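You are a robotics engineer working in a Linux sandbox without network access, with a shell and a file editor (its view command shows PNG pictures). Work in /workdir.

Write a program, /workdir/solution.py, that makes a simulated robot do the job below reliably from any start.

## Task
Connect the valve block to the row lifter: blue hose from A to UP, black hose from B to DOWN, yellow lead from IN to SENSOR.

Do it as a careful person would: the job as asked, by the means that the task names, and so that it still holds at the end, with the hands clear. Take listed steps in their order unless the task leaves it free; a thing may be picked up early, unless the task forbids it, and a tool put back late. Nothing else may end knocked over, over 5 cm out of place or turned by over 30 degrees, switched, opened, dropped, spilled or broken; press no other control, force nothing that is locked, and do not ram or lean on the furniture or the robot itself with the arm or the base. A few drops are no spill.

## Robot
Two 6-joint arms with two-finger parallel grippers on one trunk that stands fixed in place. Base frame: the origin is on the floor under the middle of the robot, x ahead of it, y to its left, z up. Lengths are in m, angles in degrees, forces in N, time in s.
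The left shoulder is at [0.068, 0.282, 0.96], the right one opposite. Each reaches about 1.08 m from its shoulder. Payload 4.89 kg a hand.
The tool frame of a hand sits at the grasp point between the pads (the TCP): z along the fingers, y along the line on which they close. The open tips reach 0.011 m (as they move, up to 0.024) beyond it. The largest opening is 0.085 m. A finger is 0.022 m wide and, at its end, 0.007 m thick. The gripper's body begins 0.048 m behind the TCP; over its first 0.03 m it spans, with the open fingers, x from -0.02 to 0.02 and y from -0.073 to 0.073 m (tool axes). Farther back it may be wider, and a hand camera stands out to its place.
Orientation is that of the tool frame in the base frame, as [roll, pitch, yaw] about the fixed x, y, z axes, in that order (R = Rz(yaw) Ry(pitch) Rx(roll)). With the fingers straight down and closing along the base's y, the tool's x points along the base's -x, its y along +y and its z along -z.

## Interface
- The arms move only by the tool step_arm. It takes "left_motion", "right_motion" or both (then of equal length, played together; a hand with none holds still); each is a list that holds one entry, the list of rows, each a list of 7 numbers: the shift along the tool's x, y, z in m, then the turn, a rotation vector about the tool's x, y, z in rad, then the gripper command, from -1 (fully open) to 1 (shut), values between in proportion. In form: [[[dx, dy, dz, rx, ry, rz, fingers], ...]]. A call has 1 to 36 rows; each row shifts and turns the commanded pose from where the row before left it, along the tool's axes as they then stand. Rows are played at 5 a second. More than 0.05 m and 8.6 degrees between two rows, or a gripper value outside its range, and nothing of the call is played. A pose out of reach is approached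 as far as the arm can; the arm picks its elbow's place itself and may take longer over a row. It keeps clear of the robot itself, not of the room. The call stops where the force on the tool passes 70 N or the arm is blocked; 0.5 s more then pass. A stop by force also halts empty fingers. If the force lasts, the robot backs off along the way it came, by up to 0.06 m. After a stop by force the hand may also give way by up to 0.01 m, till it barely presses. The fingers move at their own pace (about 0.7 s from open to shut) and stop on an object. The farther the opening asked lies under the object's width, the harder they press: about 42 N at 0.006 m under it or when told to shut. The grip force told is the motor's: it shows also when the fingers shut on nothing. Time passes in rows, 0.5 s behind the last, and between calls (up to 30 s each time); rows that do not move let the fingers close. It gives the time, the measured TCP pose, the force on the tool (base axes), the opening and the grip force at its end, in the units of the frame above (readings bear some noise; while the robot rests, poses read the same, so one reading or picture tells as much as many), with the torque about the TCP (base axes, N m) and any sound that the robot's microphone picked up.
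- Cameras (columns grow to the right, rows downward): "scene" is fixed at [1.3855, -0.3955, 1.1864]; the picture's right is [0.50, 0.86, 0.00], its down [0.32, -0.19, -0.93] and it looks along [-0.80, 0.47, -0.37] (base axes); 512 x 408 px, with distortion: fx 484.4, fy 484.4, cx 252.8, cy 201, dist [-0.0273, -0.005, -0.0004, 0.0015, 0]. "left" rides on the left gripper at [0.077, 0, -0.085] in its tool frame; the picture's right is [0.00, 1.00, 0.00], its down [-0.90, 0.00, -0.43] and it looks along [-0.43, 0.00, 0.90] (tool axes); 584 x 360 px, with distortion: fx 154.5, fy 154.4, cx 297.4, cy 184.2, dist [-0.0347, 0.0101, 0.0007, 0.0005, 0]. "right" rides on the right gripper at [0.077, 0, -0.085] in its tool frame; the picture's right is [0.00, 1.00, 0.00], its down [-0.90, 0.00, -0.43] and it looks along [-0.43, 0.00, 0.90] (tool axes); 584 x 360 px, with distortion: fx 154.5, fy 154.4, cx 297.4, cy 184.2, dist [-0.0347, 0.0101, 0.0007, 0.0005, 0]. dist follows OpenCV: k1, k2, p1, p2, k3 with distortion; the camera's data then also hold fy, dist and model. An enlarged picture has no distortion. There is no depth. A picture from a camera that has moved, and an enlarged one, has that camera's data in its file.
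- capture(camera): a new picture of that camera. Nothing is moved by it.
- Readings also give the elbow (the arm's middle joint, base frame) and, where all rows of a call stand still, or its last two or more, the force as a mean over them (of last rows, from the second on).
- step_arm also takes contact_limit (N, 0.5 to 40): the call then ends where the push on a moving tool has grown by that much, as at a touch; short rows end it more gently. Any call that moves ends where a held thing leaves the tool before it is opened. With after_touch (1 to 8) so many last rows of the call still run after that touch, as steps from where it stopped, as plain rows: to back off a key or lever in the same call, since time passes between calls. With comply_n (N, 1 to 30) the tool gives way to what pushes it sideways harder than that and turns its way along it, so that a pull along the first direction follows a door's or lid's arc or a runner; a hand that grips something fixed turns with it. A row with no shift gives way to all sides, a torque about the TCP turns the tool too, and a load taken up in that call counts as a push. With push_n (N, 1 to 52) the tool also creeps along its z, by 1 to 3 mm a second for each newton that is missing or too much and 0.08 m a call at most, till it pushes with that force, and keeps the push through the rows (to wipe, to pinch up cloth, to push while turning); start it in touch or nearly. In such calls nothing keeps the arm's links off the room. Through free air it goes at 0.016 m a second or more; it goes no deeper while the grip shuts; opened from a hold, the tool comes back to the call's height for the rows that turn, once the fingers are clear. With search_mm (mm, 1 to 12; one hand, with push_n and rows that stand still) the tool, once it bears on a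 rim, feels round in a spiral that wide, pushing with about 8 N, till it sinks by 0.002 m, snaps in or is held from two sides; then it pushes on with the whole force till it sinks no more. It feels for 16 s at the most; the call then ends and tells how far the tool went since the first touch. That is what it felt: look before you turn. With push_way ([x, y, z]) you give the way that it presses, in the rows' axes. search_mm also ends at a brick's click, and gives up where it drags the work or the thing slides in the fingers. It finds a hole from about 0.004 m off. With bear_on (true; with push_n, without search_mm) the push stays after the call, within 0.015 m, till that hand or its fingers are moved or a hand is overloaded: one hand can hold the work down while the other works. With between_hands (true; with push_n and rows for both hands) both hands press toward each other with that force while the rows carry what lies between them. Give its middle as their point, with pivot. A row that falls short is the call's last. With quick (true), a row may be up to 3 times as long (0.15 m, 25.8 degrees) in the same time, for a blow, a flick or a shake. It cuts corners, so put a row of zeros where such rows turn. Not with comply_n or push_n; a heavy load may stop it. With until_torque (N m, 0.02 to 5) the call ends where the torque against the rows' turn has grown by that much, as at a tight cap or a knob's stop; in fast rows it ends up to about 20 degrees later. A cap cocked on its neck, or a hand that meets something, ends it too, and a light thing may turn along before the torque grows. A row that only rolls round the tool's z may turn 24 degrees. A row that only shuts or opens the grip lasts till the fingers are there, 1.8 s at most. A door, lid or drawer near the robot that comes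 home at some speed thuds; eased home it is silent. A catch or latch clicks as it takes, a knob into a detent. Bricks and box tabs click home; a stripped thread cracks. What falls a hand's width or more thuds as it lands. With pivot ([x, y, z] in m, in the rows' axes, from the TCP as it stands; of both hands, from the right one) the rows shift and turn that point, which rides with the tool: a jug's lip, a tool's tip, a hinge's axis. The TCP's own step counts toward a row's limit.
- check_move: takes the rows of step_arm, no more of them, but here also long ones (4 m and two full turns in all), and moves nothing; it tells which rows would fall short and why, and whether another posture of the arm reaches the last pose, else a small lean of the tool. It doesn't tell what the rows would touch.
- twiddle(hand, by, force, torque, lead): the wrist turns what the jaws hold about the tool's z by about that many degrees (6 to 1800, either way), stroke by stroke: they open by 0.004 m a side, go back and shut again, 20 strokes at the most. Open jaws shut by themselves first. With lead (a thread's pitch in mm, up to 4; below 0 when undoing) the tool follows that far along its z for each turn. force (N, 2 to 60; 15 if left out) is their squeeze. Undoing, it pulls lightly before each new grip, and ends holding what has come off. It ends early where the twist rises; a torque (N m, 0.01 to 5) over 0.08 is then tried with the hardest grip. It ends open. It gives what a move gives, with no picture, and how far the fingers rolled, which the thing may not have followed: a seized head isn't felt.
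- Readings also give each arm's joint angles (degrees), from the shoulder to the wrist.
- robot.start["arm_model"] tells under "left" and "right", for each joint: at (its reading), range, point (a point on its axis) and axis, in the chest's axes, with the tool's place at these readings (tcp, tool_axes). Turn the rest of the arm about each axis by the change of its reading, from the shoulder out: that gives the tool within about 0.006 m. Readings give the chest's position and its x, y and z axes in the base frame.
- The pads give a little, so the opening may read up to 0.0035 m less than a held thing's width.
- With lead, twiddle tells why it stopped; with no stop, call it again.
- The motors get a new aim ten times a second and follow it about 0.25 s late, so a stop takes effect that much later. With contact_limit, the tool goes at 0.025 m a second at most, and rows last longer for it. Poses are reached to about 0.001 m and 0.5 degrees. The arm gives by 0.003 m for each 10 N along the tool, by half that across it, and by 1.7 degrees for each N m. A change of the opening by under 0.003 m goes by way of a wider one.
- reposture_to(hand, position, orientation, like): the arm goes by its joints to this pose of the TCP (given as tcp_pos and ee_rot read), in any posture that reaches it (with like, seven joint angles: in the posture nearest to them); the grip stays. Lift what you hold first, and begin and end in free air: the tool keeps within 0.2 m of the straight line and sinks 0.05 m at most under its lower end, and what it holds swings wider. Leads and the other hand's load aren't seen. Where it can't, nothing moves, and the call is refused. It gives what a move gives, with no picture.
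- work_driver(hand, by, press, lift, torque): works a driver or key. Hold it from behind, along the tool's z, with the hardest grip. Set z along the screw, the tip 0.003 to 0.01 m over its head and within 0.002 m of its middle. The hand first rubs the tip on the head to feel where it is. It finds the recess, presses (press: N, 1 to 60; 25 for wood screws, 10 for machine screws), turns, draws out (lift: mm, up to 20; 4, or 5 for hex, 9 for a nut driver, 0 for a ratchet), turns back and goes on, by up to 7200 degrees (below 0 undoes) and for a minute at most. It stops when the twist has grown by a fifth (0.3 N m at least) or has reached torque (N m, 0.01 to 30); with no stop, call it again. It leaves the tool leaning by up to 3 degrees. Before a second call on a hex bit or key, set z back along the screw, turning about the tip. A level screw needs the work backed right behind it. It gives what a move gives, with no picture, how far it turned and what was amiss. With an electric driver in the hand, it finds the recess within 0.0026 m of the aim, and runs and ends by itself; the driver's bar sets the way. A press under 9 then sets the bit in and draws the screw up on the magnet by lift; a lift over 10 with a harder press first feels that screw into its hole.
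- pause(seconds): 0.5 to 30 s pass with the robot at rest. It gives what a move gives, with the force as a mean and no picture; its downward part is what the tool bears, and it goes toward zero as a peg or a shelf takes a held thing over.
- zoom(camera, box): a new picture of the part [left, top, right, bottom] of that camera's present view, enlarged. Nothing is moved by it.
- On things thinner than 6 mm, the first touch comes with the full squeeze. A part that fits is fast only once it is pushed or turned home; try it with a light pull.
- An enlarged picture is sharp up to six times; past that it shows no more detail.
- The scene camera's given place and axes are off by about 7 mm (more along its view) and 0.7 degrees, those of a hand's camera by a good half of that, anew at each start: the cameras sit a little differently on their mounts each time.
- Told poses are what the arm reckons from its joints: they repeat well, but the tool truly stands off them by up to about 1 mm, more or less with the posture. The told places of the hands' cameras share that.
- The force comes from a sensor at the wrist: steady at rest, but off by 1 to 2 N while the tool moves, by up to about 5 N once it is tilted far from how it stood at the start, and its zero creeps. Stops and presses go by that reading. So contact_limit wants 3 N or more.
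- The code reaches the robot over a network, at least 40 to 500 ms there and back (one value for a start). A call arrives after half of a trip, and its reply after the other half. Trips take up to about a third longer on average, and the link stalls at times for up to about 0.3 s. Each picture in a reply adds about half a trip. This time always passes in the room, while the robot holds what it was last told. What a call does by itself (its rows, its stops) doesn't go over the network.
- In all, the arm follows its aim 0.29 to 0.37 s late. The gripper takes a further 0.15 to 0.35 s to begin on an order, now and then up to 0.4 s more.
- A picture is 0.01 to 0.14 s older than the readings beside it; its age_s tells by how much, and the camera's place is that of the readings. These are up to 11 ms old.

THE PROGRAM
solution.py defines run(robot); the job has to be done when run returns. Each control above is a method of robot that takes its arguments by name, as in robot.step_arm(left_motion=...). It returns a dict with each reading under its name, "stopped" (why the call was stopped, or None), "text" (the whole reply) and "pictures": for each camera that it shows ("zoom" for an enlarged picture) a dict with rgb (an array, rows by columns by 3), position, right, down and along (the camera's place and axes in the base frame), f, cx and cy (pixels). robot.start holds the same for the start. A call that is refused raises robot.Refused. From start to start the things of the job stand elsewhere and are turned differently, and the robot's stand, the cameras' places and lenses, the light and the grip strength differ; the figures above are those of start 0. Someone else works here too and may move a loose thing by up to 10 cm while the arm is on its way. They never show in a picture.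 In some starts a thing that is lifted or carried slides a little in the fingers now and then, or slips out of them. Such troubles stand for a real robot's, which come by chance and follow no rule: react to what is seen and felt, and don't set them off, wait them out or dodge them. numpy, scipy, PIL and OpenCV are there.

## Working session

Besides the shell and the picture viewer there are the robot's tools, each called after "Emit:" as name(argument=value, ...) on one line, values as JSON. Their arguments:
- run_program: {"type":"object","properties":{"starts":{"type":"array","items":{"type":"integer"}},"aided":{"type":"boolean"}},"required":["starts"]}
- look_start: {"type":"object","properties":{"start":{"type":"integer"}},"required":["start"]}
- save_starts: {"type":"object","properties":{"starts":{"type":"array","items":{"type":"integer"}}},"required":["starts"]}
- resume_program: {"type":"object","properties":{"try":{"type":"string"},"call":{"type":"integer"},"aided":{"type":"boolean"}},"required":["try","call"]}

Start 0 reads:
t: 0.0
left_tcp_pos: [0.7102, 0.3227, 1.0227]
left_ee_rot: [180.0, 0.0, -180.0]
left_wrist_force: [0.0, 0.0, 0.0]
left_torque: [0.0, 0.0, 0.0]
left_finger_gap: 0.0853
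left_gripper_force: 0.1
left_joint angles: [-3.2, 22.4, 0.0, 80.6, 103.0, 90.0, -3.2]
left_elbow: [0.222, 0.422, 1.353]
right_tcp_pos: [0.5374, -0.1574, 1.1036]
right_ee_rot: [180.0, -0.1, -180.0]
right_wrist_force: [0.0, 0.0, 0.0]
right_torque: [0.0, 0.0, 0.0]
right_finger_gap: 0.0853
right_gripper_force: 0.1
right_joint angles: [14.6, 5.2, 0.0, 90.3, 95.4, 90.0, 14.6]
right_elbow: [0.0949, -0.4039, 1.383]
chest position: [-0.0001, -0.0, 0.9599]
chest axes: [[1.0, 0.0, 0.0], [0.0, 1.0, 0.0], [0.0, 0.0, 1.0]]
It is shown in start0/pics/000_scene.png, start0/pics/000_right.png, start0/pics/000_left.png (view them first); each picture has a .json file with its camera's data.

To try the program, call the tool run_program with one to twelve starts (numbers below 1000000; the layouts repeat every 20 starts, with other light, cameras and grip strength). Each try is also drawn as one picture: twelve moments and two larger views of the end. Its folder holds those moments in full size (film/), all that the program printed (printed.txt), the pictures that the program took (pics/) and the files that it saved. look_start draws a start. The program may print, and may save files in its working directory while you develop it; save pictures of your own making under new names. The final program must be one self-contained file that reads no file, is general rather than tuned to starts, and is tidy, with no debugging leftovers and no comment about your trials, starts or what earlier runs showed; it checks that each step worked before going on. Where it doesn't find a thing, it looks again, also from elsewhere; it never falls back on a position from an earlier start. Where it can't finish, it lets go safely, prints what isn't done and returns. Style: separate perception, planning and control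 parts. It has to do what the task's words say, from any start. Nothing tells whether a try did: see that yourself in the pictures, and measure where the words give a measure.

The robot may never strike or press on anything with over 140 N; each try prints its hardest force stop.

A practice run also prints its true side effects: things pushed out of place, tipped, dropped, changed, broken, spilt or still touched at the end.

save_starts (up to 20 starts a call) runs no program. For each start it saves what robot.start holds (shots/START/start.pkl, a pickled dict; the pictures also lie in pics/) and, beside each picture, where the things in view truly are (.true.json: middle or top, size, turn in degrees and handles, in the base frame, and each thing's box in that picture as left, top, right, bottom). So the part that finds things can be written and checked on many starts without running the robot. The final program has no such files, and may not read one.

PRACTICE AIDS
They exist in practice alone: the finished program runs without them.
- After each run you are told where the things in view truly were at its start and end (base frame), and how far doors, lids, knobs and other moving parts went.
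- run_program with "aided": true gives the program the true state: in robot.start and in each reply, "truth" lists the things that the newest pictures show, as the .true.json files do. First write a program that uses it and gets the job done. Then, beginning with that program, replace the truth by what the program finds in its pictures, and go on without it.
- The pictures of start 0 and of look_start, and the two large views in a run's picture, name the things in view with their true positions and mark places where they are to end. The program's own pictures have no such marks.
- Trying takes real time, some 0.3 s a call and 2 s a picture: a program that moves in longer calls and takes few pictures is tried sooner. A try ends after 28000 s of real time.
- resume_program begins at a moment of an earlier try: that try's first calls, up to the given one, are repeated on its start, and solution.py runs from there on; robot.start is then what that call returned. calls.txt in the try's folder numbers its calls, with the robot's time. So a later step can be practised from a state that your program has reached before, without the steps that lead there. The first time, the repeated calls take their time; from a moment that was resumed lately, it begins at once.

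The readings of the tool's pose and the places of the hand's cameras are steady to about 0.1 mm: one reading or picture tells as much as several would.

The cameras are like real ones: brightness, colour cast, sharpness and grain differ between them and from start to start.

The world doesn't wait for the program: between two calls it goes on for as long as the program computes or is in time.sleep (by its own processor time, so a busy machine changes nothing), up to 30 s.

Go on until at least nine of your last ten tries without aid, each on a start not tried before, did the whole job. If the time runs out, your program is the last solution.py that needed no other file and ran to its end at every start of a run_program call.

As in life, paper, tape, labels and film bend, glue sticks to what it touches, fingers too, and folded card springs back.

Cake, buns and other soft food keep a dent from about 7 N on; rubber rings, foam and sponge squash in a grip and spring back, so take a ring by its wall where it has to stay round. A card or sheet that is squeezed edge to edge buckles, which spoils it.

```bash
cd /workdir && ls -laR . | head -50 && cat start0/pics/*.json && nproc && free -g && python3 -c "import cv2, scipy, numpy; print(cv2.__version__, scipy.__version__, numpy.__version__)"; pip list 2>/dev/null
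```

```text
.:
total 16
drwxr-xr-x  4 agent agent 4096 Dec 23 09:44 .
drwxr-xr-x 22 root  root  4096 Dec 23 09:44 ..
drwxr-xr-x  2 agent agent 4096 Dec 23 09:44 pics
drwxr-xr-x  3 agent agent 4096 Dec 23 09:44 start0

./pics:
total 8
drwxr-xr-x 2 agent agent 4096 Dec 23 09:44 .
drwxr-xr-x 4 agent agent 4096 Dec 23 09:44 ..

./start0:
total 12
drwxr-xr-x 3 agent agent 4096 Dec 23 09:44 .
drwxr-xr-x 4 agent agent 4096 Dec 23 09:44 ..
drwxr-xr-x 2 agent agent 4096 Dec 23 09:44 pics

./start0/pics:
total 908
drwxr-xr-x 2 agent agent   4096 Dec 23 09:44 .
drwxr-xr-x 3 agent agent   4096 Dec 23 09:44 ..
-rw-r--r-- 1 agent agent    274 Jan  1  1970 000_left.json
-rw-r--r-- 1 agent agent 274948 Jan  1  1970 000_left.png
-rw-r--r-- 1 agent agent    272 Jan  1  1970 000_right.json
-rw-r--r-- 1 agent agent 334708 Jan  1  1970 000_right.png
-rw-r--r-- 1 agent agent    277 Jan  1  1970 000_scene.json
-rw-r--r-- 1 agent agent 291497 Jan  1  1970 000_scene.png
{"position": [0.6331, 0.3228, 1.1073], "right": [-0.0002, 1.0, -0.001], "down": [0.9026, 0.0005, 0.4305], "along": [0.4305, -0.0008, -0.9026], "f": 154.5, "cx": 297.4, "cy": 184.2, "fy": 154.4, "dist": [-0.0347, 0.0101, 0.0007, 0.0005, 0], "model": "radial", "age_s": 0.043}{"position": [0.46, -0.1577, 1.1879], "right": [-0.0001, 1.0, -0.0007], "down": [0.903, 0.0004, 0.4298], "along": [0.4298, -0.0006, -0.903], "f": 154.5, "cx": 297.4, "cy": 184.2, "fy": 154.4, "dist": [-0.0347, 0.0101, 0.0007, 0.0005, 0], "model": "radial", "age_s": 0.034}{"position": [1.3855, -0.3955, 1.1864], "right": [0.5045, 0.8634, 0.0], "down": [0.3232, -0.1888, -0.9273], "along": [-0.8007, 0.4678, -0.3743], "f": 484.4, "cx": 252.8, "cy": 201.0, "fy": 484.4, "dist": [-0.0273, -0.005, -0.0004, 0.0015, 0], "model": "radial", "age_s": 0.074}2
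               total        used        free      shared  buff/cache   available
Mem:               3           0           3           0           0           3
Swap:              0           0           0
4.12.0 1.16.1 2.3.5
```

View /workdir/start0/pics/000_scene.png

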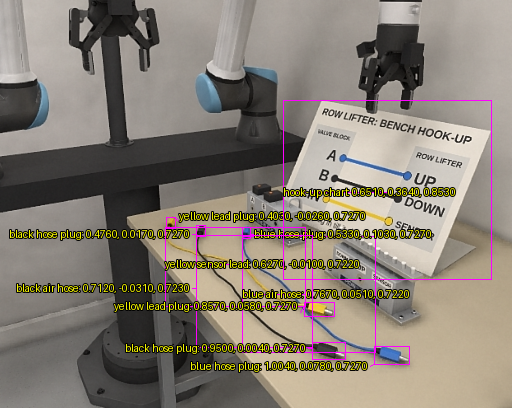

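View /workdir/start0/pics/000_right.png

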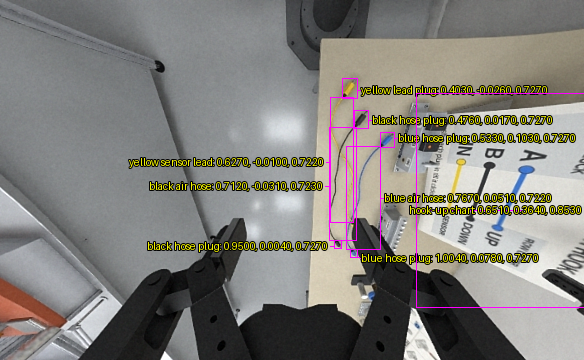

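View /workdir/start0/pics/000_left.png

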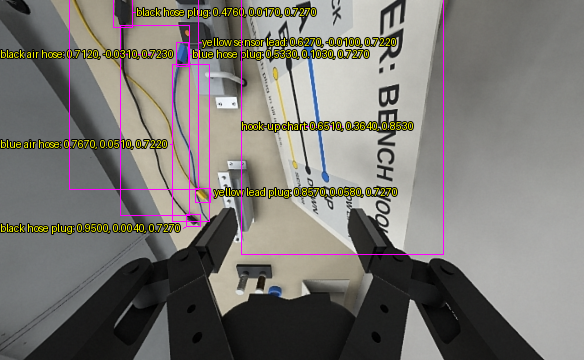

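Emit:
save_starts(starts=[0,1,2,3,4,5,6,7,8,9,10,11,12,13,14,15,16,17,18,19])

```text
shots/0: start.pkl, pics/000_scene.true.json, pics/000_right.true.json, pics/000_left.true.json
shots/1: start.pkl, pics/000_scene.true.json, pics/000_right.true.json, pics/000_left.true.json
shots/2: start.pkl, pics/000_scene.true.json, pics/000_right.true.json, pics/000_left.true.json
shots/3: start.pkl, pics/000_scene.true.json, pics/000_right.true.json, pics/000_left.true.json
shots/4: start.pkl, pics/000_scene.true.json, pics/000_right.true.json, pics/000_left.true.json
shots/5: start.pkl, pics/000_scene.true.json, pics/000_right.true.json, pics/000_left.true.json
shots/6: start.pkl, pics/000_scene.true.json, pics/000_right.true.json, pics/000_left.true.json
shots/7: start.pkl, pics/000_scene.true.json, pics/000_right.true.json, pics/000_left.true.json
shots/8: start.pkl, pics/000_scene.true.json, pics/000_right.true.json, pics/000_left.true.json
shots/9: start.pkl, pics/000_scene.true.json, pics/000_right.true.json, pics/000_left.true.json
shots/10: start.pkl, pics/000_scene.true.json, pics/000_right.true.json, pics/000_left.true.json
shots/11: start.pkl, pics/000_scene.true.json, pics/000_right.true.json, pics/000_left.true.json
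shots/12: start.pkl, pics/000_scene.true.json, pics/000_right.true.json, pics/000_left.true.json
shots/13: start.pkl, pics/000_scene.true.json, pics/000_right.true.json, pics/000_left.true.json
shots/14: start.pkl, pics/000_scene.true.json, pics/000_right.true.json, pics/000_left.true.json
shots/15: start.pkl, pics/000_scene.true.json, pics/000_right.true.json, pics/000_left.true.json
shots/16: start.pkl, pics/000_scene.true.json, pics/000_right.true.json, pics/000_left.true.json
shots/17: start.pkl, pics/000_scene.true.json, pics/000_right.true.json, pics/000_left.true.json
shots/18: start.pkl, pics/000_scene.true.json, pics/000_right.true.json, pics/000_left.true.json
shots/19: start.pkl, pics/000_scene.true.json, pics/000_right.true.json, pics/000_left.true.json
```

```bash
cd /workdir && ls shots/0 shots/0/pics && cat shots/0/pics/*.true.json && python3 -c "
import pickle
d=pickle.load(open('shots/0/start.pkl','rb'))
for k,v in d.items():
    if k=='pictures':
        for c,p in v.items(): print(c,{a:(b if a!='rgb' else b.shape) for a,b in p.items()})
    else: print(k,repr(v))
"
```

```text
shots/0:
pics
start.pkl

shots/0/pics:
000_left.json
000_left.png
000_left.true.json
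000_right.json
000_right.png
000_right.true.json
000_scene.json
000_scene.png
000_scene.true.json
{"time_s": 0.0, "things": [{"name": "blue air hose", "centre": [0.767, 0.051, 0.722], "corners": [[0.553, 0.088, 0.727], [0.983, 0.065, 0.727], [0.983, 0.065, 0.727], [0.553, 0.088, 0.727]], "top_z": 0.727, "box": [172, 64, 209, 221]}, {"name": "blue hose plug", "centre": [0.533, 0.103, 0.727], "size": [0.017, 0.015, 0.048], "yaw": 53.0, "tilt": 90, "foot_top_z": [0.72, 0.735], "box": [176, 42, 188, 66]}, {"name": "blue hose plug", "centre": [1.004, 0.078, 0.727], "size": [0.017, 0.015, 0.048], "yaw": -59.0, "tilt": 90, "foot_top_z": [0.72, 0.735]}, {"name": "black air hose", "centre": [0.712, -0.031, 0.723], "corners": [[0.497, 0.003, 0.727], [0.929, -0.01, 0.727], [0.929, -0.01, 0.727], [0.497, 0.003, 0.727]], "top_z": 0.727, "box": [120, 25, 189, 215]}, {"name": "black hose plug", "centre": [0.476, 0.017, 0.727], "size": [0.017, 0.015, 0.048], "yaw": 57.0, "tilt": 90, "foot_top_z": [0.72, 0.735], "box": [113, -3, 132, 27]}, {"name": "black hose plug", "centre": [0.95, 0.004, 0.727], "size": [0.017, 0.015, 0.048], "yaw": -58.0, "tilt": 90, "foot_top_z": [0.72, 0.735], "box": [186, 214, 200, 226]}, {"name": "yellow sensor lead", "centre": [0.627, -0.01, 0.722], "corners": [[0.424, -0.039, 0.727], [0.439, -0.05, 0.724], [0.836, 0.045, 0.727], [0.836, 0.045, 0.727]], "top_z": 0.727, "box": [69, -8, 198, 189]}, {"name": "yellow lead plug", "centre": [0.403, -0.026, 0.727], "size": [0.017, 0.015, 0.048], "yaw": 57.0, "tilt": 90, "foot_top_z": [0.72, 0.735]}, {"name": "yellow lead plug", "centre": [0.857, 0.058, 0.727], "size": [0.017, 0.015, 0.048], "yaw": -59.0, "tilt": 90, "foot_top_z": [0.72, 0.735], "box": [195, 188, 210, 202]}, {"name": "hook-up chart", "centre": [0.651, 0.364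, 0.853], "size": [0.42, 0.193, 0.265], "yaw": 12.0, "tilt": 0, "foot_top_z": [0.72, 0.985], "box": [241, -2, 443, 254]}]}{"time_s": 0.0, "things": [{"name": "blue air hose", "centre": [0.767, 0.051, 0.722], "corners": [[0.553, 0.088, 0.727], [0.983, 0.065, 0.727], [0.983, 0.065, 0.727], [0.553, 0.088, 0.727]], "top_z": 0.727, "box": [346, 146, 380, 249]}, {"name": "blue hose plug", "centre": [0.533, 0.103, 0.727], "size": [0.017, 0.015, 0.048], "yaw": 53.0, "tilt": 90, "foot_top_z": [0.72, 0.735], "box": [380, 132, 394, 147]}, {"name": "blue hose plug", "centre": [1.004, 0.078, 0.727], "size": [0.017, 0.015, 0.048], "yaw": -59.0, "tilt": 90, "foot_top_z": [0.72, 0.735], "box": [350, 249, 357, 257]}, {"name": "black air hose", "centre": [0.712, -0.031, 0.723], "corners": [[0.497, 0.003, 0.727], [0.929, -0.01, 0.727], [0.929, -0.01, 0.727], [0.497, 0.003, 0.727]], "top_z": 0.727, "box": [329, 127, 356, 240]}, {"name": "black hose plug", "centre": [0.476, 0.017, 0.727], "size": [0.017, 0.015, 0.048], "yaw": 57.0, "tilt": 90, "foot_top_z": [0.72, 0.735], "box": [354, 110, 368, 128]}, {"name": "black hose plug", "centre": [0.95, 0.004, 0.727], "size": [0.017, 0.015, 0.048], "yaw": -58.0, "tilt": 90, "foot_top_z": [0.72, 0.735], "box": [334, 240, 341, 248]}, {"name": "yellow sensor lead", "centre": [0.627, -0.01, 0.722], "corners": [[0.424, -0.039, 0.727], [0.439, -0.05, 0.724], [0.836, 0.045, 0.727], [0.836, 0.045, 0.727]], "top_z": 0.727, "box": [330, 97, 353, 222]}, {"name": "yellow lead plug", "centre": [0.403, -0.026, 0.727], "size": [0.017, 0.015, 0.048], "yaw": 57.0, "tilt": 90, "foot_top_z": [0.72, 0.735], "box": [342, 78, 357, 98]}, {"name": "yellow lead plug", "centre": [0.857, 0.058, 0.727], "size": [0.017, 0.015, 0.048], "yaw": -59.0, "tilt": 90, "foot_top_z": [0.72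, 0.735]}, {"name": "hook-up chart", "centre": [0.651, 0.364, 0.853], "size": [0.42, 0.193, 0.265], "yaw": 12.0, "tilt": 0, "foot_top_z": [0.72, 0.985], "box": [416, 93, 626, 307]}]}{"time_s": 0.0, "things": [{"name": "blue air hose", "centre": [0.767, 0.051, 0.722], "corners": [[0.553, 0.088, 0.727], [0.983, 0.065, 0.727], [0.983, 0.065, 0.727], [0.553, 0.088, 0.727]], "top_z": 0.727, "box": [242, 236, 375, 352]}, {"name": "blue hose plug", "centre": [0.533, 0.103, 0.727], "size": [0.017, 0.015, 0.048], "yaw": 53.0, "tilt": 90, "foot_top_z": [0.72, 0.735], "box": [242, 227, 250, 238]}, {"name": "blue hose plug", "centre": [1.004, 0.078, 0.727], "size": [0.017, 0.015, 0.048], "yaw": -59.0, "tilt": 90, "foot_top_z": [0.72, 0.735], "box": [374, 346, 409, 364]}, {"name": "black air hose", "centre": [0.712, -0.031, 0.723], "corners": [[0.497, 0.003, 0.727], [0.929, -0.01, 0.727], [0.929, -0.01, 0.727], [0.497, 0.003, 0.727]], "top_z": 0.727, "box": [196, 235, 312, 347]}, {"name": "black hose plug", "centre": [0.476, 0.017, 0.727], "size": [0.017, 0.015, 0.048], "yaw": 57.0, "tilt": 90, "foot_top_z": [0.72, 0.735], "box": [196, 225, 205, 236]}, {"name": "black hose plug", "centre": [0.95, 0.004, 0.727], "size": [0.017, 0.015, 0.048], "yaw": -58.0, "tilt": 90, "foot_top_z": [0.72, 0.735], "box": [312, 342, 345, 359]}, {"name": "yellow sensor lead", "centre": [0.627, -0.01, 0.722], "corners": [[0.424, -0.039, 0.727], [0.439, -0.05, 0.724], [0.836, 0.045, 0.727], [0.836, 0.045, 0.727]], "top_z": 0.727, "box": [165, 227, 305, 306]}, {"name": "yellow lead plug", "centre": [0.403, -0.026, 0.727], "size": [0.017, 0.015, 0.048], "yaw": 57.0, "tilt": 90, "foot_top_z": [0.72, 0.735], "box": [166, 217, 175, 228]}, {"name": "yellow lead plug", "centre": [0.857, 0.058, 0.727], "size": [0.017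, 0.015, 0.048], "yaw": -59.0, "tilt": 90, "foot_top_z": [0.72, 0.735], "box": [304, 302, 334, 316]}, {"name": "hook-up chart", "centre": [0.651, 0.364, 0.853], "size": [0.42, 0.193, 0.265], "yaw": 12.0, "tilt": 0, "foot_top_z": [0.72, 0.985], "box": [283, 100, 491, 279]}]}stopped None
text 't: 0.0\nleft_tcp_pos: [0.7102, 0.3227, 1.0227]\nleft_ee_rot: [180.0, 0.0, -180.0]\nleft_wrist_force: [0.0, 0.0, 0.0]\nleft_torque: [0.0, 0.0, 0.0]\nleft_finger_gap: 0.0853\nleft_gripper_force: 0.1\nleft_joint angles: [-3.2, 22.4, 0.0, 80.6, 103.0, 90.0, -3.2]\nleft_elbow: [0.222, 0.422, 1.353]\nright_tcp_pos: [0.5374, -0.1574, 1.1036]\nright_ee_rot: [180.0, -0.1, -180.0]\nright_wrist_force: [0.0, 0.0, 0.0]\nright_torque: [0.0, 0.0, 0.0]\nright_finger_gap: 0.0853\nright_gripper_force: 0.1\nright_joint angles: [14.6, 5.2, 0.0, 90.3, 95.4, 90.0, 14.6]\nright_elbow: [0.0949, -0.4039, 1.383]\nchest position: [-0.0001, -0.0, 0.9599]\nchest axes: [[1.0, 0.0, 0.0], [0.0, 1.0, 0.0], [0.0, 0.0, 1.0]]'
t 0.0
left_tcp_pos [0.7102, 0.3227, 1.0227]
left_ee_rot [180.0, 0.0, -180.0]
left_wrist_force [0.0, 0.0, 0.0]
left_torque [0.0, 0.0, 0.0]
left_finger_gap 0.0853
left_gripper_force 0.1
left_joint angles [-3.2, 22.4, 0.0, 80.6, 103.0, 90.0, -3.2]
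left_elbow [0.222, 0.422, 1.353]
right_tcp_pos [0.5374, -0.1574, 1.1036]
right_ee_rot [180.0, -0.1, -180.0]
right_wrist_force [0.0, 0.0, 0.0]
right_torque [0.0, 0.0, 0.0]
right_finger_gap 0.0853
right_gripper_force 0.1
right_joint angles [14.6, 5.2, 0.0, 90.3, 95.4, 90.0, 14.6]
right_elbow [0.0949, -0.4039, 1.383]
chest position [-0.0001, -0.0, 0.9599]
chest axes [[1.0, 0.0, 0.0], [0.0, 1.0, 0.0], [0.0, 0.0, 1.0]]
scene {'position': array([ 1.3855, -0.3955,  1.1864]), 'right': array([0.5045, 0.8634, 0.    ]), 'down': array([ 0.3232, -0.1888, -0.9273]), 'along': array([-0.8007,  0.4678, -0.3743]), 'f': 484.4, 'cx': 252.8, 'cy': 201.0, 'fy': 484.4, 'dist': array([-0.0273, -0.005 , -0.0004,  0.0015,  0.    ]), 'model': 'radial', 'age_s': 0.074, 'rgb': (408, 512, 3)}
right {'position': array([ 0.46  , -0.1577,  1.1879]), 'right': array([-1.e-04,  1.e+00, -7.e-04]), 'down': array([9.030e-01, 4.000e-04, 4.298e-01]), 'along': array([ 4.298e-01, -6.000e-04, -9.030e-01]), 'f': 154.5, 'cx': 297.4, 'cy': 184.2, 'fy': 154.4, 'dist': array([-0.0347,  0.0101,  0.0007,  0.0005,  0.    ]), 'model': 'radial', 'age_s': 0.034, 'rgb': (360, 584, 3)}
left {'position': array([0.6331, 0.3228, 1.1073]), 'right': array([-2.e-04,  1.e+00, -1.e-03]), 'down': array([9.026e-01, 5.000e-04, 4.305e-01]), 'along': array([ 4.305e-01, -8.000e-04, -9.026e-01]), 'f': 154.5, 'cx': 297.4, 'cy': 184.2, 'fy': 154.4, 'dist': array([-0.0347,  0.0101,  0.0007,  0.0005,  0.    ]), 'model': 'radial', 'age_s': 0.043, 'rgb': (360, 584, 3)}
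arm_model {'left': {'at': [-3.24, 22.38, 0.0, 80.62, 102.98, 89.98, -3.22], 'range': [[-170.0, 170.0], [-95.0, 112.0], [0.0, 0.0], [2.0, 164.0], [-66.0, 273.0], [-170.0, 170.0], [-175.0, 175.0]], 'point': [[0.06, 0.42, 0.0], [0.0678, 0.2822, 0.0], [0.0678, 0.2822, 0.0], [0.222, 0.4222, 0.393], [0.6033, 0.4437, 0.3048], [0.6105, 0.3169, 0.3048], [0.7103, 0.3225, 0.2048]], 'axis': [[0.0, 0.0, -1.0], [-0.0565, 0.9984, 0.0], [0.0, 0.0, 0.0], [-0.0565, 0.9984, 0.0], [0.0565, -0.9984, 0.0], [0.9984, 0.0565, -0.0004], [0.0004, 0.0004, 1.0]], 'slides': [False, False, False, False, False, False, False], 'tcp': [0.7102, 0.3225, 0.0627], 'tool_axes': [[-1.0, -0.0004, 0.0004], [-0.0004, 1.0, -0.0004], [-0.0004, -0.0004, -1.0]]}, 'right': {'at': [14.57, 5.16, 0.0, 90.35, 95.45, 90.0, 14.56], 'range': [[-170.0, 170.0], [-95.0, 112.0], [0.0, 0.0], [2.0, 164.0], [-66.0, 273.0], [-170.0, 170.0], [-175.0, 175.0]], 'point': [[0.06, -0.42, 0.0], [0.0253, -0.2864, 0.0], [0.0253, -0.2864, 0.0], [0.0953, -0.4036, 0.4233], [0.4729, -0.3054, 0.3856], [0.4409, -0.1825, 0.3856], [0.5376, -0.1574, 0.2855]], 'axis': [[0.0, 0.0, 1.0], [-0.2516, 0.9678, 0.0], [0.0, 0.0, 0.0], [-0.2516, 0.9678, 0.0], [0.2516, -0.9678, 0.0], [-0.9678, -0.2516, 0.0011], [-0.0011, -0.0002, -1.0]], 'slides': [False, False, False, False, False, False, False], 'tcp': [0.5375, -0.1574, 0.1435], 'tool_axes': [[-1.0, -0.0003, 0.0011], [-0.0003, 1.0, -0.0002], [-0.0011, -0.0002, -1.0]]}}
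```

```bash
cd /workdir && mkdir -p v && python3 -c "
import cv2,numpy as np
for j in range(0,20,6):
    ims=[cv2.imread(f'shots/{i}/pics/000_scene.png') for i in range(j,min(j+6,20))]
    for k,im in enumerate(ims): cv2.putText(im,str(j+k),(5,25),0,0.8,(0,0,255),2)
    while len(ims)<6: ims.append(np.zeros_like(ims[0]))
    cv2.imwrite(f'v/sc{j}.png',np.vstack([np.hstack(ims[:3]),np.hstack(ims[3:])]))
"
```

```text
(no output)
```

View /workdir/v/sc0.png

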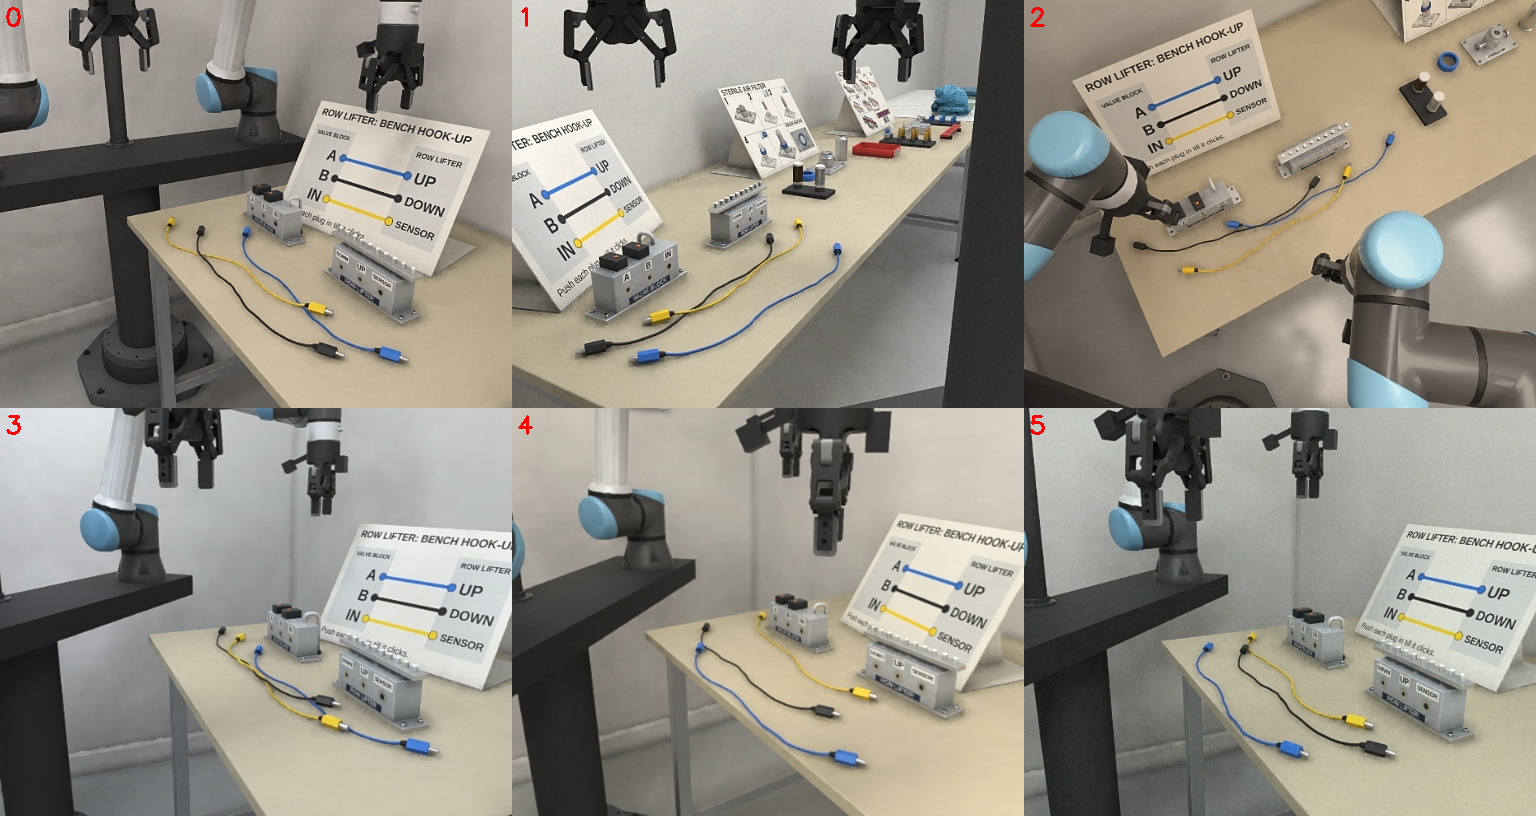

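View /workdir/v/sc6.png

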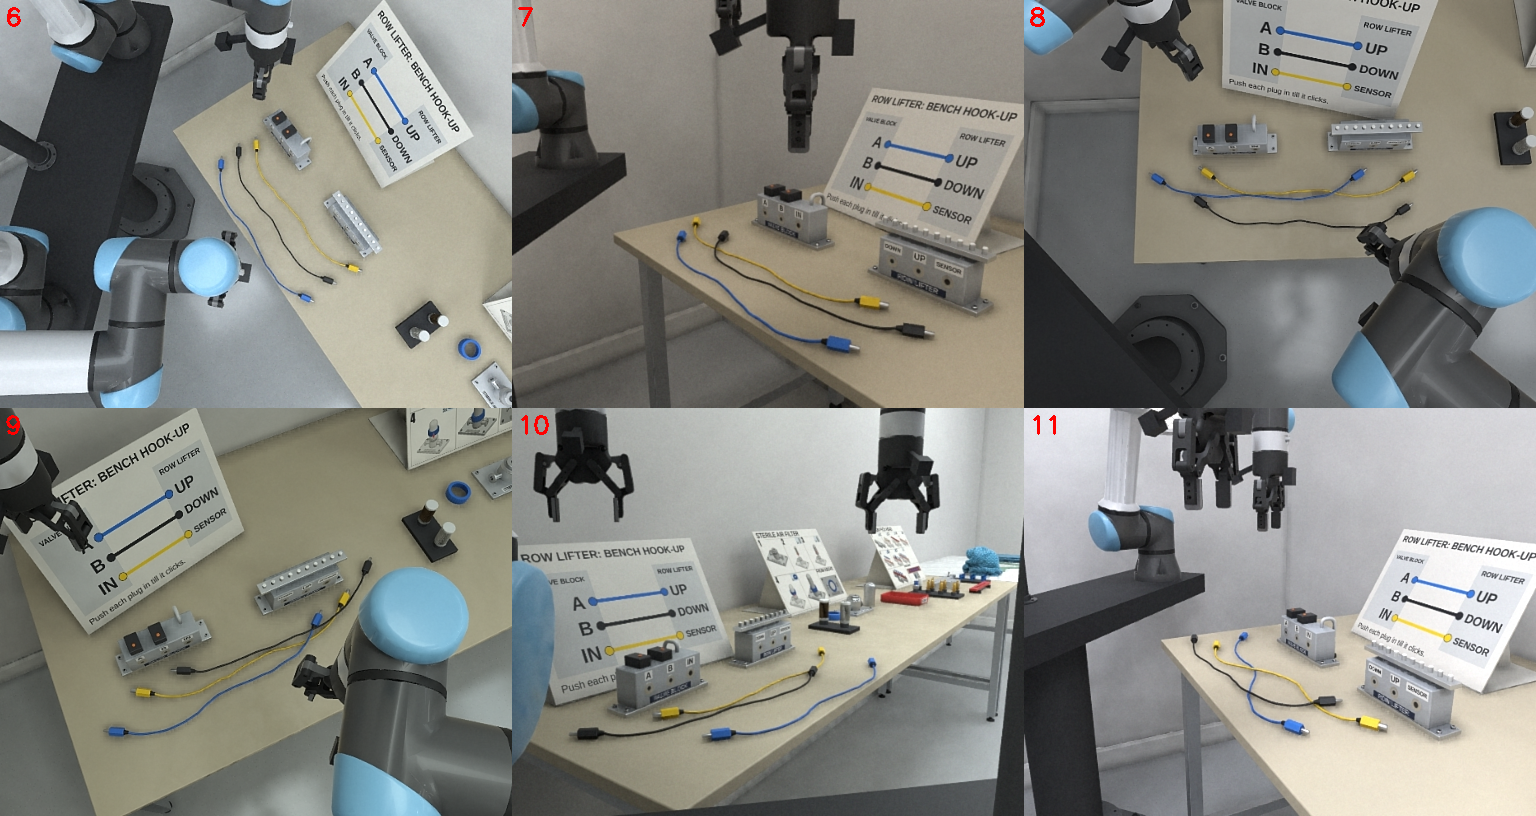

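View /workdir/v/sc12.png

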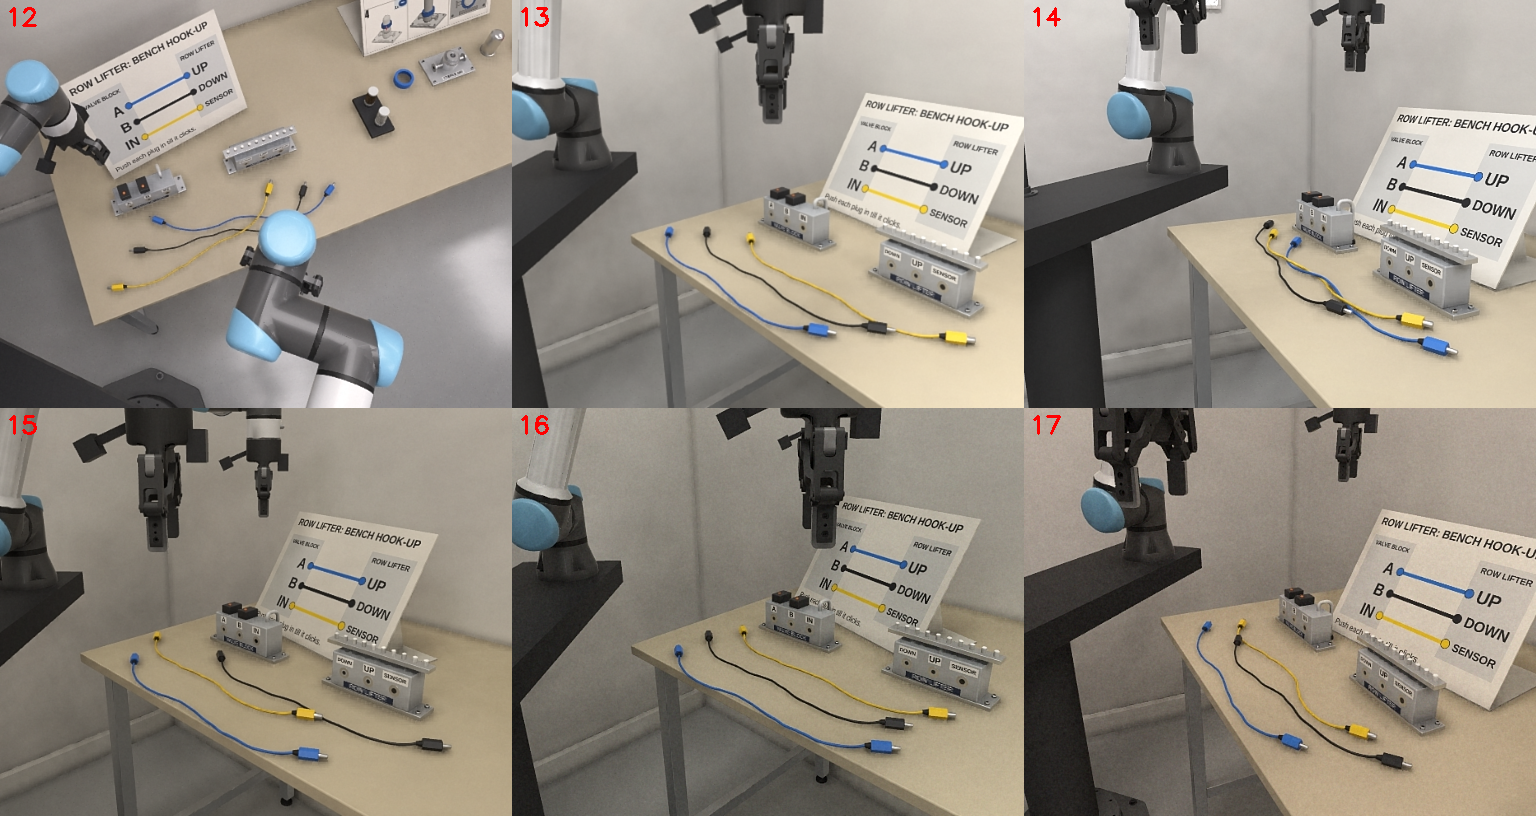

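```bash
cd /workdir && python3 -c "
import pickle,json,numpy as np
names=set()
for i in range(20):
    d=pickle.load(open(f'shots/{i}/start.pkl','rb'))
    T={}
    for c in ['scene','left','right']:
        for t in json.load(open(f'shots/{i}/pics/000_{c}.true.json'))['things']:
            T[(t['name'],tuple(t['centre']))]=t; names.add(t['name'])
    print(i,'L',d['left_tcp_pos'],d['left_ee_rot'],'R',d['right_tcp_pos'],d['right_ee_rot'],'chest',d['chest position'], 'cam',d['scene']['position'] if 'scene' in d else d['pictures']['scene']['position'], d['scene']['f'],d['left']['f'],d['right']['f'],d['scene']['rgb'].shape,d['left']['rgb'].shape)
    print('   ',' | '.join(f\"{t['name'][:3]} {t['centre']} {t.get('yaw')}\" for t in T.values() if 'plug' in t['name'] or 'chart' in t['name']))
print(names)
"
```

```text
Traceback (most recent call last):
  File "<string>", line 10, in <module>
    print(i,'L',d['left_tcp_pos'],d['left_ee_rot'],'R',d['right_tcp_pos'],d['right_ee_rot'],'chest',d['chest position'], 'cam',d['scene']['position'] if 'scene' in d else d['pictures']['scene']['position'], d['scene']['f'],d['left']['f'],d['right']['f'],d['scene']['rgb'].shape,d['left']['rgb'].shape)
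                                                                                                                                                                                                               ~^^^^^^^^^
KeyError: 'scene'
```

```bash
cd /workdir && python3 -c "
import pickle,json,numpy as np
names=set()
for i in range(20):
    d=pickle.load(open(f'shots/{i}/start.pkl','rb'))
    T={}
    for c in ['scene','left','right']:
        for t in json.load(open(f'shots/{i}/pics/000_{c}.true.json'))['things']:
            T[(t['name'],tuple(t['centre']))]=t; names.add(t['name'])
    P=d['pictures']
    print(i,'L',d['left_tcp_pos'],d['left_ee_rot'][2],'R',d['right_tcp_pos'],d['right_ee_rot'][2],'ch',d['chest position'][2], 'cam',P['scene']['position'].round(2), P['scene']['f'],P['left']['f'],P['right']['f'],P['scene']['rgb'].shape[:2],P['left']['rgb'].shape[:2])
    print('   ',' | '.join(f\"{t['name'][:3]} {t['centre'][0]},{t['centre'][1]} {t.get('yaw'):.0f}\" for t in T.values() if 'plug' in t['name'] or 'hook' in t['name']), [t['centre'][2] for t in T.values() if 'plug' in t['name']][0])
print(names)
"
```

```text
0 L [0.7102, 0.3227, 1.0227] -180.0 R [0.5374, -0.1574, 1.1036] -180.0 ch 0.9599 cam [ 1.39 -0.4   1.19] 484.4 154.5 154.5 (408, 512) (360, 584)
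    blu 0.533,0.103 53 | blu 1.004,0.078 -59 | bla 0.476,0.017 57 | bla 0.95,0.004 -58 | yel 0.403,-0.026 57 | yel 0.857,0.058 -59 | hoo 0.651,0.364 12 0.727
1 L [0.5465, 0.1252, 1.08] -180.0 R [0.5604, -0.2671, 1.0714] -180.0 ch 0.9601 cam [-0.22  0.13  1.13] 518.3 154.5 154.5 (408, 512) (360, 584)
    blu 0.407,0.132 1 | blu 0.675,-0.257 -111 | bla 0.449,0.202 9 | bla 0.77,-0.143 -103 | yel 0.507,0.109 11 | yel 0.836,-0.229 -102 | hoo 0.806,0.247 -27 0.727
2 L [0.5347, 0.1689, 1.0654] -180.0 R [0.5218, -0.2043, 1.081] -180.0 ch 0.96 cam [ 0.41 -0.12  1.78] 434.2 154.5 154.5 (408, 512) (360, 584)
    blu 0.629,0.084 12 | blu 0.969,-0.243 -100 | bla 0.51,0.289 4 | bla 0.798,-0.084 -108 | yel 0.489,0.151 16 | yel 0.848,-0.156 -97 | hoo 0.875,0.272 -48 0.727
3 L [0.6642, 0.2974, 1.0177] -180.0 R [0.6499, -0.2623, 1.0712] 180.0 ch 0.96 cam [ 1.   -0.83  1.06] 492.4 154.5 154.5 (408, 512) (360, 584)
    blu 0.588,0.113 16 | blu 0.95,-0.19 -96 | bla 0.444,0.22 17 | bla 0.796,-0.095 -98 | yel 0.513,0.182 2 | yel 0.827,-0.166 -109 | hoo 0.891,0.253 -29 0.727
4 L [0.5453, 0.1291, 1.083] -180.0 R [0.6774, -0.4246, 1.0284] 179.9 ch 0.96 cam [ 0.72 -0.92  1.1 ] 484.5 154.5 154.5 (408, 512) (360, 584)
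    blu 0.382,-0.021 10 | blu 0.709,-0.36 -102 | bla 0.351,0.108 8 | bla 0.669,-0.24 -104 | yel 0.461,0.226 0 | yel 0.725,-0.164 -112 | hoo 0.854,0.114 -57 0.727
5 L [0.5512, 0.1011, 1.0588] -180.0 R [0.5232, -0.3724, 1.0361] 180.0 ch 0.9601 cam [ 0.82 -0.89  1.06] 486.6 154.5 154.5 (408, 512) (360, 584)
    blu 0.347,0.044 6 | blu 0.653,-0.315 -106 | bla 0.427,0.059 11 | bla 0.759,-0.276 -101 | yel 0.409,0.15 7 | yel 0.721,-0.204 -105 | hoo 0.843,0.21 -44 0.727
6 L [0.5225, 0.201, 1.0787] 179.9 R [0.5186, -0.2145, 1.0294] 179.8 ch 0.9601 cam [ 0.58 -0.21  1.78] 360.3 154.5 154.5 (408, 512) (360, 584)
    blu 0.42,0.094 9 | blu 0.739,-0.254 -103 | bla 0.465,0.144 10 | bla 0.795,-0.193 -102 | yel 0.515,0.175 13 | yel 0.861,-0.146 -99 0.727
7 L [0.5193, 0.2115, 1.1059] -180.0 R [0.6744, -0.2616, 0.997] -180.0 ch 0.9601 cam [ 0.69 -0.84  1.09] 537.7 154.5 154.5 (408, 512) (360, 584)
    blu 0.43,0.119 5 | blu 0.729,-0.246 -107 | bla 0.512,0.127 -6 | bla 0.828,-0.203 -104 | yel 0.44,0.203 10 | yel 0.777,-0.129 -104 0.727
8 L [0.623, 0.2528, 1.0452] 180.0 R [0.5983, -0.2451, 1.1037] -180.0 ch 0.96 cam [ 0.47 -0.14  1.73] 440.2 154.5 154.5 (408, 512) (360, 584)
    blu 0.456,0.242 10 | blu 0.787,-0.095 -102 | bla 0.486,0.13 7 | bla 0.797,-0.225 -105 | yel 0.546,0.166 8 | yel 0.864,-0.183 -104 | hoo 0.914,0.161 -59 0.727
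9 L [0.6101, 0.2502, 1.0901] 180.0 R [0.5128, -0.2244, 1.0867] -180.0 ch 0.9601 cam [ 0.32 -0.16  1.71] 497.9 154.5 154.5 (408, 512) (360, 584)
    blu 0.412,0.149 16 | blu 0.775,-0.153 -96 | bla 0.571,0.074 18 | bla 0.938,-0.222 -95 | yel 0.502,0.133 12 | yel 0.842,-0.194 -100 | hoo 0.806,0.264 -32 0.727
10 L [0.6115, 0.271, 1.0398] -180.0 R [0.617, -0.2507, 1.0208] -180.0 ch 0.9601 cam [-0.23  0.13  1.05] 501.0 154.5 154.5 (408, 512) (360, 584)
    blu 0.458,0.082 6 | blu 0.763,-0.278 -106 | bla 0.491,0.272 -4 | bla 0.727,-0.136 -115 | yel 0.548,0.155 11 | yel 0.866,-0.195 -103 | hoo 0.824,0.233 -53 0.727
11 L [0.5528, 0.0933, 1.005] 180.0 R [0.5989, -0.298, 1.0611] 180.0 ch 0.9599 cam [ 0.86 -0.87  1.08] 457.2 154.5 154.5 (408, 512) (360, 584)
    blu 0.472,0.142 3 | blu 0.714,-0.257 -109 | bla 0.365,0.084 27 | bla 0.743,-0.151 -63 | yel 0.437,0.056 22 | yel 0.823,-0.207 -104 | hoo 0.927,0.198 -47 0.727
12 L [0.5977, 0.2383, 1.0278] 180.0 R [0.498, -0.2569, 1.1013] 180.0 ch 0.96 cam [ 0.3  -0.3   2.06] 537.7 154.5 154.5 (408, 512) (360, 584)
    blu 0.588,0.115 1 | blu 0.847,-0.271 -103 | bla 0.496,0.123 26 | bla 0.817,-0.206 -84 | yel 0.389,0.128 29 | yel 0.787,-0.12 -82 | hoo 0.872,0.231 -35 0.727
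13 L [0.5815, 0.1579, 1.017] 180.0 R [0.6265, -0.2386, 1.063] -180.0 ch 0.9601 cam [ 0.67 -0.84  1.16] 502.6 154.5 154.5 (408, 512) (360, 584)
    blu 0.369,0.144 9 | blu 0.69,-0.201 -103 | bla 0.45,0.151 10 | bla 0.778,-0.188 -102 | yel 0.549,0.122 12 | yel 0.888,-0.206 -100 | hoo 0.9,0.263 -50 0.727
14 L [0.6101, 0.2556, 1.0731] -179.9 R [0.4942, -0.2645, 1.0898] 180.0 ch 0.9601 cam [ 0.87 -0.87  1.04] 537.7 154.5 154.5 (408, 512) (360, 584)
    blu 0.534,0.109 3 | blu 0.839,-0.244 -108 | bla 0.431,0.216 0 | bla 0.695,-0.175 -112 | yel 0.469,0.147 11 | yel 0.803,-0.181 -99 | hoo 0.808,0.194 -41 0.727
15 L [0.6737, 0.2784, 1.0072] -180.0 R [0.5469, -0.2705, 1.0414] 180.0 ch 0.9601 cam [ 0.66 -0.88  1.14] 518.1 154.5 154.5 (408, 512) (360, 584)
    blu 0.41,0.092 9 | blu 0.735,-0.251 -103 | bla 0.585,0.109 11 | bla 0.917,-0.226 -101 | yel 0.434,0.221 7 | yel 0.741,-0.137 -105 | hoo 0.839,0.228 -57 0.727
16 L [0.6971, 0.3045, 1.0209] -180.0 R [0.6143, -0.3265, 1.0556] 180.0 ch 0.96 cam [ 0.56 -0.82  1.14] 490.8 154.5 154.5 (408, 512) (360, 584)
    blu 0.391,0.092 11 | blu 0.727,-0.24 -101 | bla 0.445,0.167 8 | bla 0.761,-0.183 -104 | yel 0.52,0.192 8 | yel 0.836,-0.158 -104 | hoo 0.83,0.26 -62 0.727
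17 L [0.6716, 0.2814, 1.0673] -180.0 R [0.5874, -0.3192, 1.0998] 180.0 ch 0.9601 cam [ 0.88 -0.77  1.17] 476.6 154.5 154.5 (408, 512) (360, 584)
    blu 0.389,0.149 9 | blu 0.709,-0.198 -103 | bla 0.487,0.104 17 | bla 0.854,-0.192 -95 | yel 0.46,0.189 12 | yel 0.799,-0.14 -100 | hoo 0.876,0.199 -36 0.727
18 L [0.5448, 0.1306, 1.0532] 180.0 R [0.4989, -0.255, 1.0896] -180.0 ch 0.96 cam [-0.21  0.11  1.21] 505.0 154.5 154.5 (408, 512) (360, 584)
    blu 0.344,0.094 9 | blu 0.665,-0.252 -103 | bla 0.403,0.121 12 | bla 0.74,-0.21 -100 | yel 0.492,0.145 9 | yel 0.813,-0.201 -103 | hoo 0.87,0.144 -39 0.727
19 L [0.6875, 0.249, 1.0335] 180.0 R [0.5912, -0.2389, 1.0993] 180.0 ch 0.9599 cam [ 0.29 -0.04  1.69] 426.5 154.5 154.5 (408, 512) (360, 584)
    blu 0.383,0.163 24 | blu 0.783,-0.075 -80 | bla 0.451,0.102 13 | bla 0.798,-0.216 -98 | yel 0.544,0.126 15 | yel 0.896,-0.187 -98 | hoo 0.848,0.257 -48 0.727
{'hook-up chart', 'yellow lead plug', 'blue air hose', 'black air hose', 'yellow sensor lead', 'black hose plug', 'blue hose plug', 'new cartridge'}
```

```bash
cd /workdir && cat > solution.py <<'EOF'
import numpy as np, pickle
from scipy.spatial.transform import Rotation as Rot
def pose(r,h):
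    return np.array(r[h+'_tcp_pos']), Rot.from_euler('xyz', r[h+'_ee_rot'], degrees=True).as_matrix()
def toolR(heading, tilt):
    h=np.radians(heading); t=np.radians(tilt)
    d=np.array([np.cos(h),np.sin(h),0]); up=np.array([0,0,1.])
    z=d*np.sin(t)-up*np.cos(t); x=-d*np.cos(t)-up*np.sin(t)
    return np.stack([x,np.cross(z,x),z],1)
def rows_to(p0,R0,p1,R1,g,step=0.04,ang=8):
    rv=Rot.from_matrix(R0.T@R1).as_rotvec()
    n=int(max(1,np.ceil(np.linalg.norm(p1-p0)/step),np.ceil(np.degrees(np.linalg.norm(rv))/ang)))
    rows=[];R=R0
    for i in range(n):
        rows.append([*map(float,R.T@(p1-p0)/n),*map(float,rv/n),g]); R=R@Rot.from_rotvec(rv/n).as_matrix()
    return rows
def run(robot):
    r=robot.start
    log=[]
    def go(p1,R1,g=-1):
        nonlocal r
        p,R=pose(r,'right')
        r=robot.step_arm(right_motion=[rows_to(p,R,np.array(p1),R1,g)])
        print(r['text']); print({k:type(v).__name__ for k,v in r.items()}, list(r['pictures']))
        log.append(r)
    def zoom(c,b):
        z=robot.zoom(camera=c,box=b); log.append(z); print(z['text']); print({k:(v if k!='rgb' else v.shape) for k,v in z['pictures']['zoom'].items()})
    zoom('scene',[235,175,320,255]); zoom('scene',[320,230,430,330]); zoom('scene',[300,295,420,375]); zoom('scene',[340,0,440,120])
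    go([0.65,0.02,0.95],toolR(90,0))
    log.append(robot.capture(camera='right')); print(log[-1]['text'])
    zoom('right',[146,90,438,270])
    go([0.56,0.12,0.82],toolR(90,15))
    log.append(robot.capture(camera='right'))
    zoom('right',[200,140,400,300])
    zoom('scene',[150,80,330,260])
    go([0.84,0.12,0.82],toolR(90,15))
    log.append(robot.capture(camera='right'))
    zoom('right',[200,140,400,300])
    pickle.dump(log,open('log.pkl','wb'))
EOF
```

```text
(no output)
```

Emit:
run_program(starts=[0])

```text
start 0: the program ran to its end; ended at 11 s after 14 calls; force stops 0; side effects: none; picture: runs/002_start0/film.png
truly, at the start (base frame, m): blue air hose middle [0.767, 0.051, 0.722]; blue hose plug middle [0.533, 0.103, 0.727], turned 53.0 degrees; blue hose plug middle [1.004, 0.078, 0.727], turned -59.0 degrees; black air hose middle [0.712, -0.031, 0.723]; black hose plug middle [0.476, 0.017, 0.727], turned 57.0 degrees; black hose plug middle [0.95, 0.004, 0.727], turned -58.0 degrees; yellow sensor lead middle [0.627, -0.01, 0.722]; yellow lead plug middle [0.403, -0.026, 0.727], turned 57.0 degrees; yellow lead plug middle [0.857, 0.058, 0.727], turned -59.0 degrees; hook-up chart middle [0.651, 0.364, 0.853], turned 12.0 degrees
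truly, at the end (base frame, m): blue air hose middle [0.767, 0.051, 0.722]; blue hose plug middle [0.533, 0.103, 0.727], turned 53.0 degrees; blue hose plug middle [1.004, 0.078, 0.727], turned -59.0 degrees; black air hose middle [0.712, -0.031, 0.723]; black hose plug middle [0.476, 0.017, 0.727], turned 57.0 degrees; black hose plug middle [0.95, 0.004, 0.727], turned -58.0 degrees; yellow sensor lead middle [0.627, -0.01, 0.722]; yellow lead plug middle [0.403, -0.026, 0.727], turned 57.0 degrees; yellow lead plug middle [0.857, 0.058, 0.727], turned -59.0 degrees; hook-up chart middle [0.651, 0.364, 0.853], turned 12.0 degrees; new cartridge middle [1.195, 0.134, 0.768], turned 0.0 degrees; clogged cartridge middle [1.195, 0.2, 0.768], turned 0.0 degrees; cartridge rack middle [1.195, 0.167, 0.732], turned 0.0 degrees
ripper_force': 'float', 'right_joint angles': 'list', 'right_elbow': 'list', "right joints allow a turn about the tool's z of": 'list', 'chest position': 'list', 'chest axes': 'list', 'pictures': 'dict'} []
2.20 times; it has an f, cx and cy of its own
{'position': array([0.5585, 0.0236, 0.8821]), 'right': array([-1.    ,  0.0018,  0.0012]), 'down': array([0.0022, 0.7585, 0.6516]), 'along': array([ 2.000e-04,  6.516e-01, -7.585e-01]), 'f': 339.4, 'cx': 286.3, 'cy': 98.7, 'age_s': 0.046, 'rgb': (359, 584, 3)}
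2.27 times; it has an f, cx and cy of its own
{'position': array([ 1.3855, -0.3955,  1.1864]), 'right': array([0.5045, 0.8634, 0.    ]), 'down': array([ 0.3232, -0.1888, -0.9273]), 'along': array([-0.8007,  0.4678, -0.3743]), 'f': 1098.4, 'cx': 285.4, 'cy': 275.3, 'age_s': 0.045, 'rgb': (410, 512, 3)}
t: 9.9
left_tcp_pos: [0.7102, 0.3227, 1.0228]
left_ee_rot: [180.0, 0.0, -180.0]
left_wrist_force: [-0.1, -0.1, 0.1]
left_torque: [0.02, 0.0, 0.02]
left_finger_gap: 0.0853
left_gripper_force: 0.1
left_joint angles: [-3.2, 22.4, 0.0, 80.6, 103.0, 90.0, -3.2]
left_elbow: [0.222, 0.422, 1.353]
right_tcp_pos: [0.8404, 0.1202, 0.8205]
right_ee_rot: [179.8, 15.2, -90.1]
right_wrist_force: [2.4, 0.7, -1.4]
right_torque: [-0.05, 0.31, 0.09]
right_finger_gap: 0.0853
right_gripper_force: 0.1
right_joint angles: [23.0, 76.8, 0.0, 15.0, 97.8, 76.0, -66.2]
right_elbow: [0.4381, -0.2521, 1.0571]
right joints allow a turn about the tool's z of: [240.0, -100.0]
chest position: [0.0, 0.0001, 0.9599]
chest axes: [[1.0, 0.0, -0.0001], [0.0, 1.0, -0.0001], [0.0001, 0.0001, 1.0]]
{'stopped': 'NoneType', 'text': 'str', 't': 'float', 'left_tcp_pos': 'list', 'left_ee_rot': 'list', 'left_wrist_force': 'list', 'left_torque': 'list', 'left_finger_gap': 'float', 'left_gripper_force': 'float', 'left_joint angles': 'list', 'left_elbow': 'list', 'right_tcp_pos': 'list', 'right_ee_rot': 'list', 'right_wrist_force': 'list', 'right_torque': 'list', 'right_finger_gap': 'float', 'right_gripper_force': 'float', 'right_joint angles': 'list', 'right_elbow': 'list', "right joints allow a turn about the tool's z of": 'list', 'chest position': 'list', 'chest axes': 'list', 'pictures': 'dict'} []
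2.20 times; it has an f, cx and cy of its own
{'position': array([0.8395, 0.0238, 0.8816]), 'right': array([-1.    ,  0.0017,  0.0012]), 'down': array([0.0022, 0.7587, 0.6514]), 'along': array([ 1.000e-04,  6.514e-01, -7.588e-01]), 'f': 339.4, 'cx': 286.3, 'cy': 98.7, 'age_s': 0.036, 'rgb': (359, 584, 3)}
```

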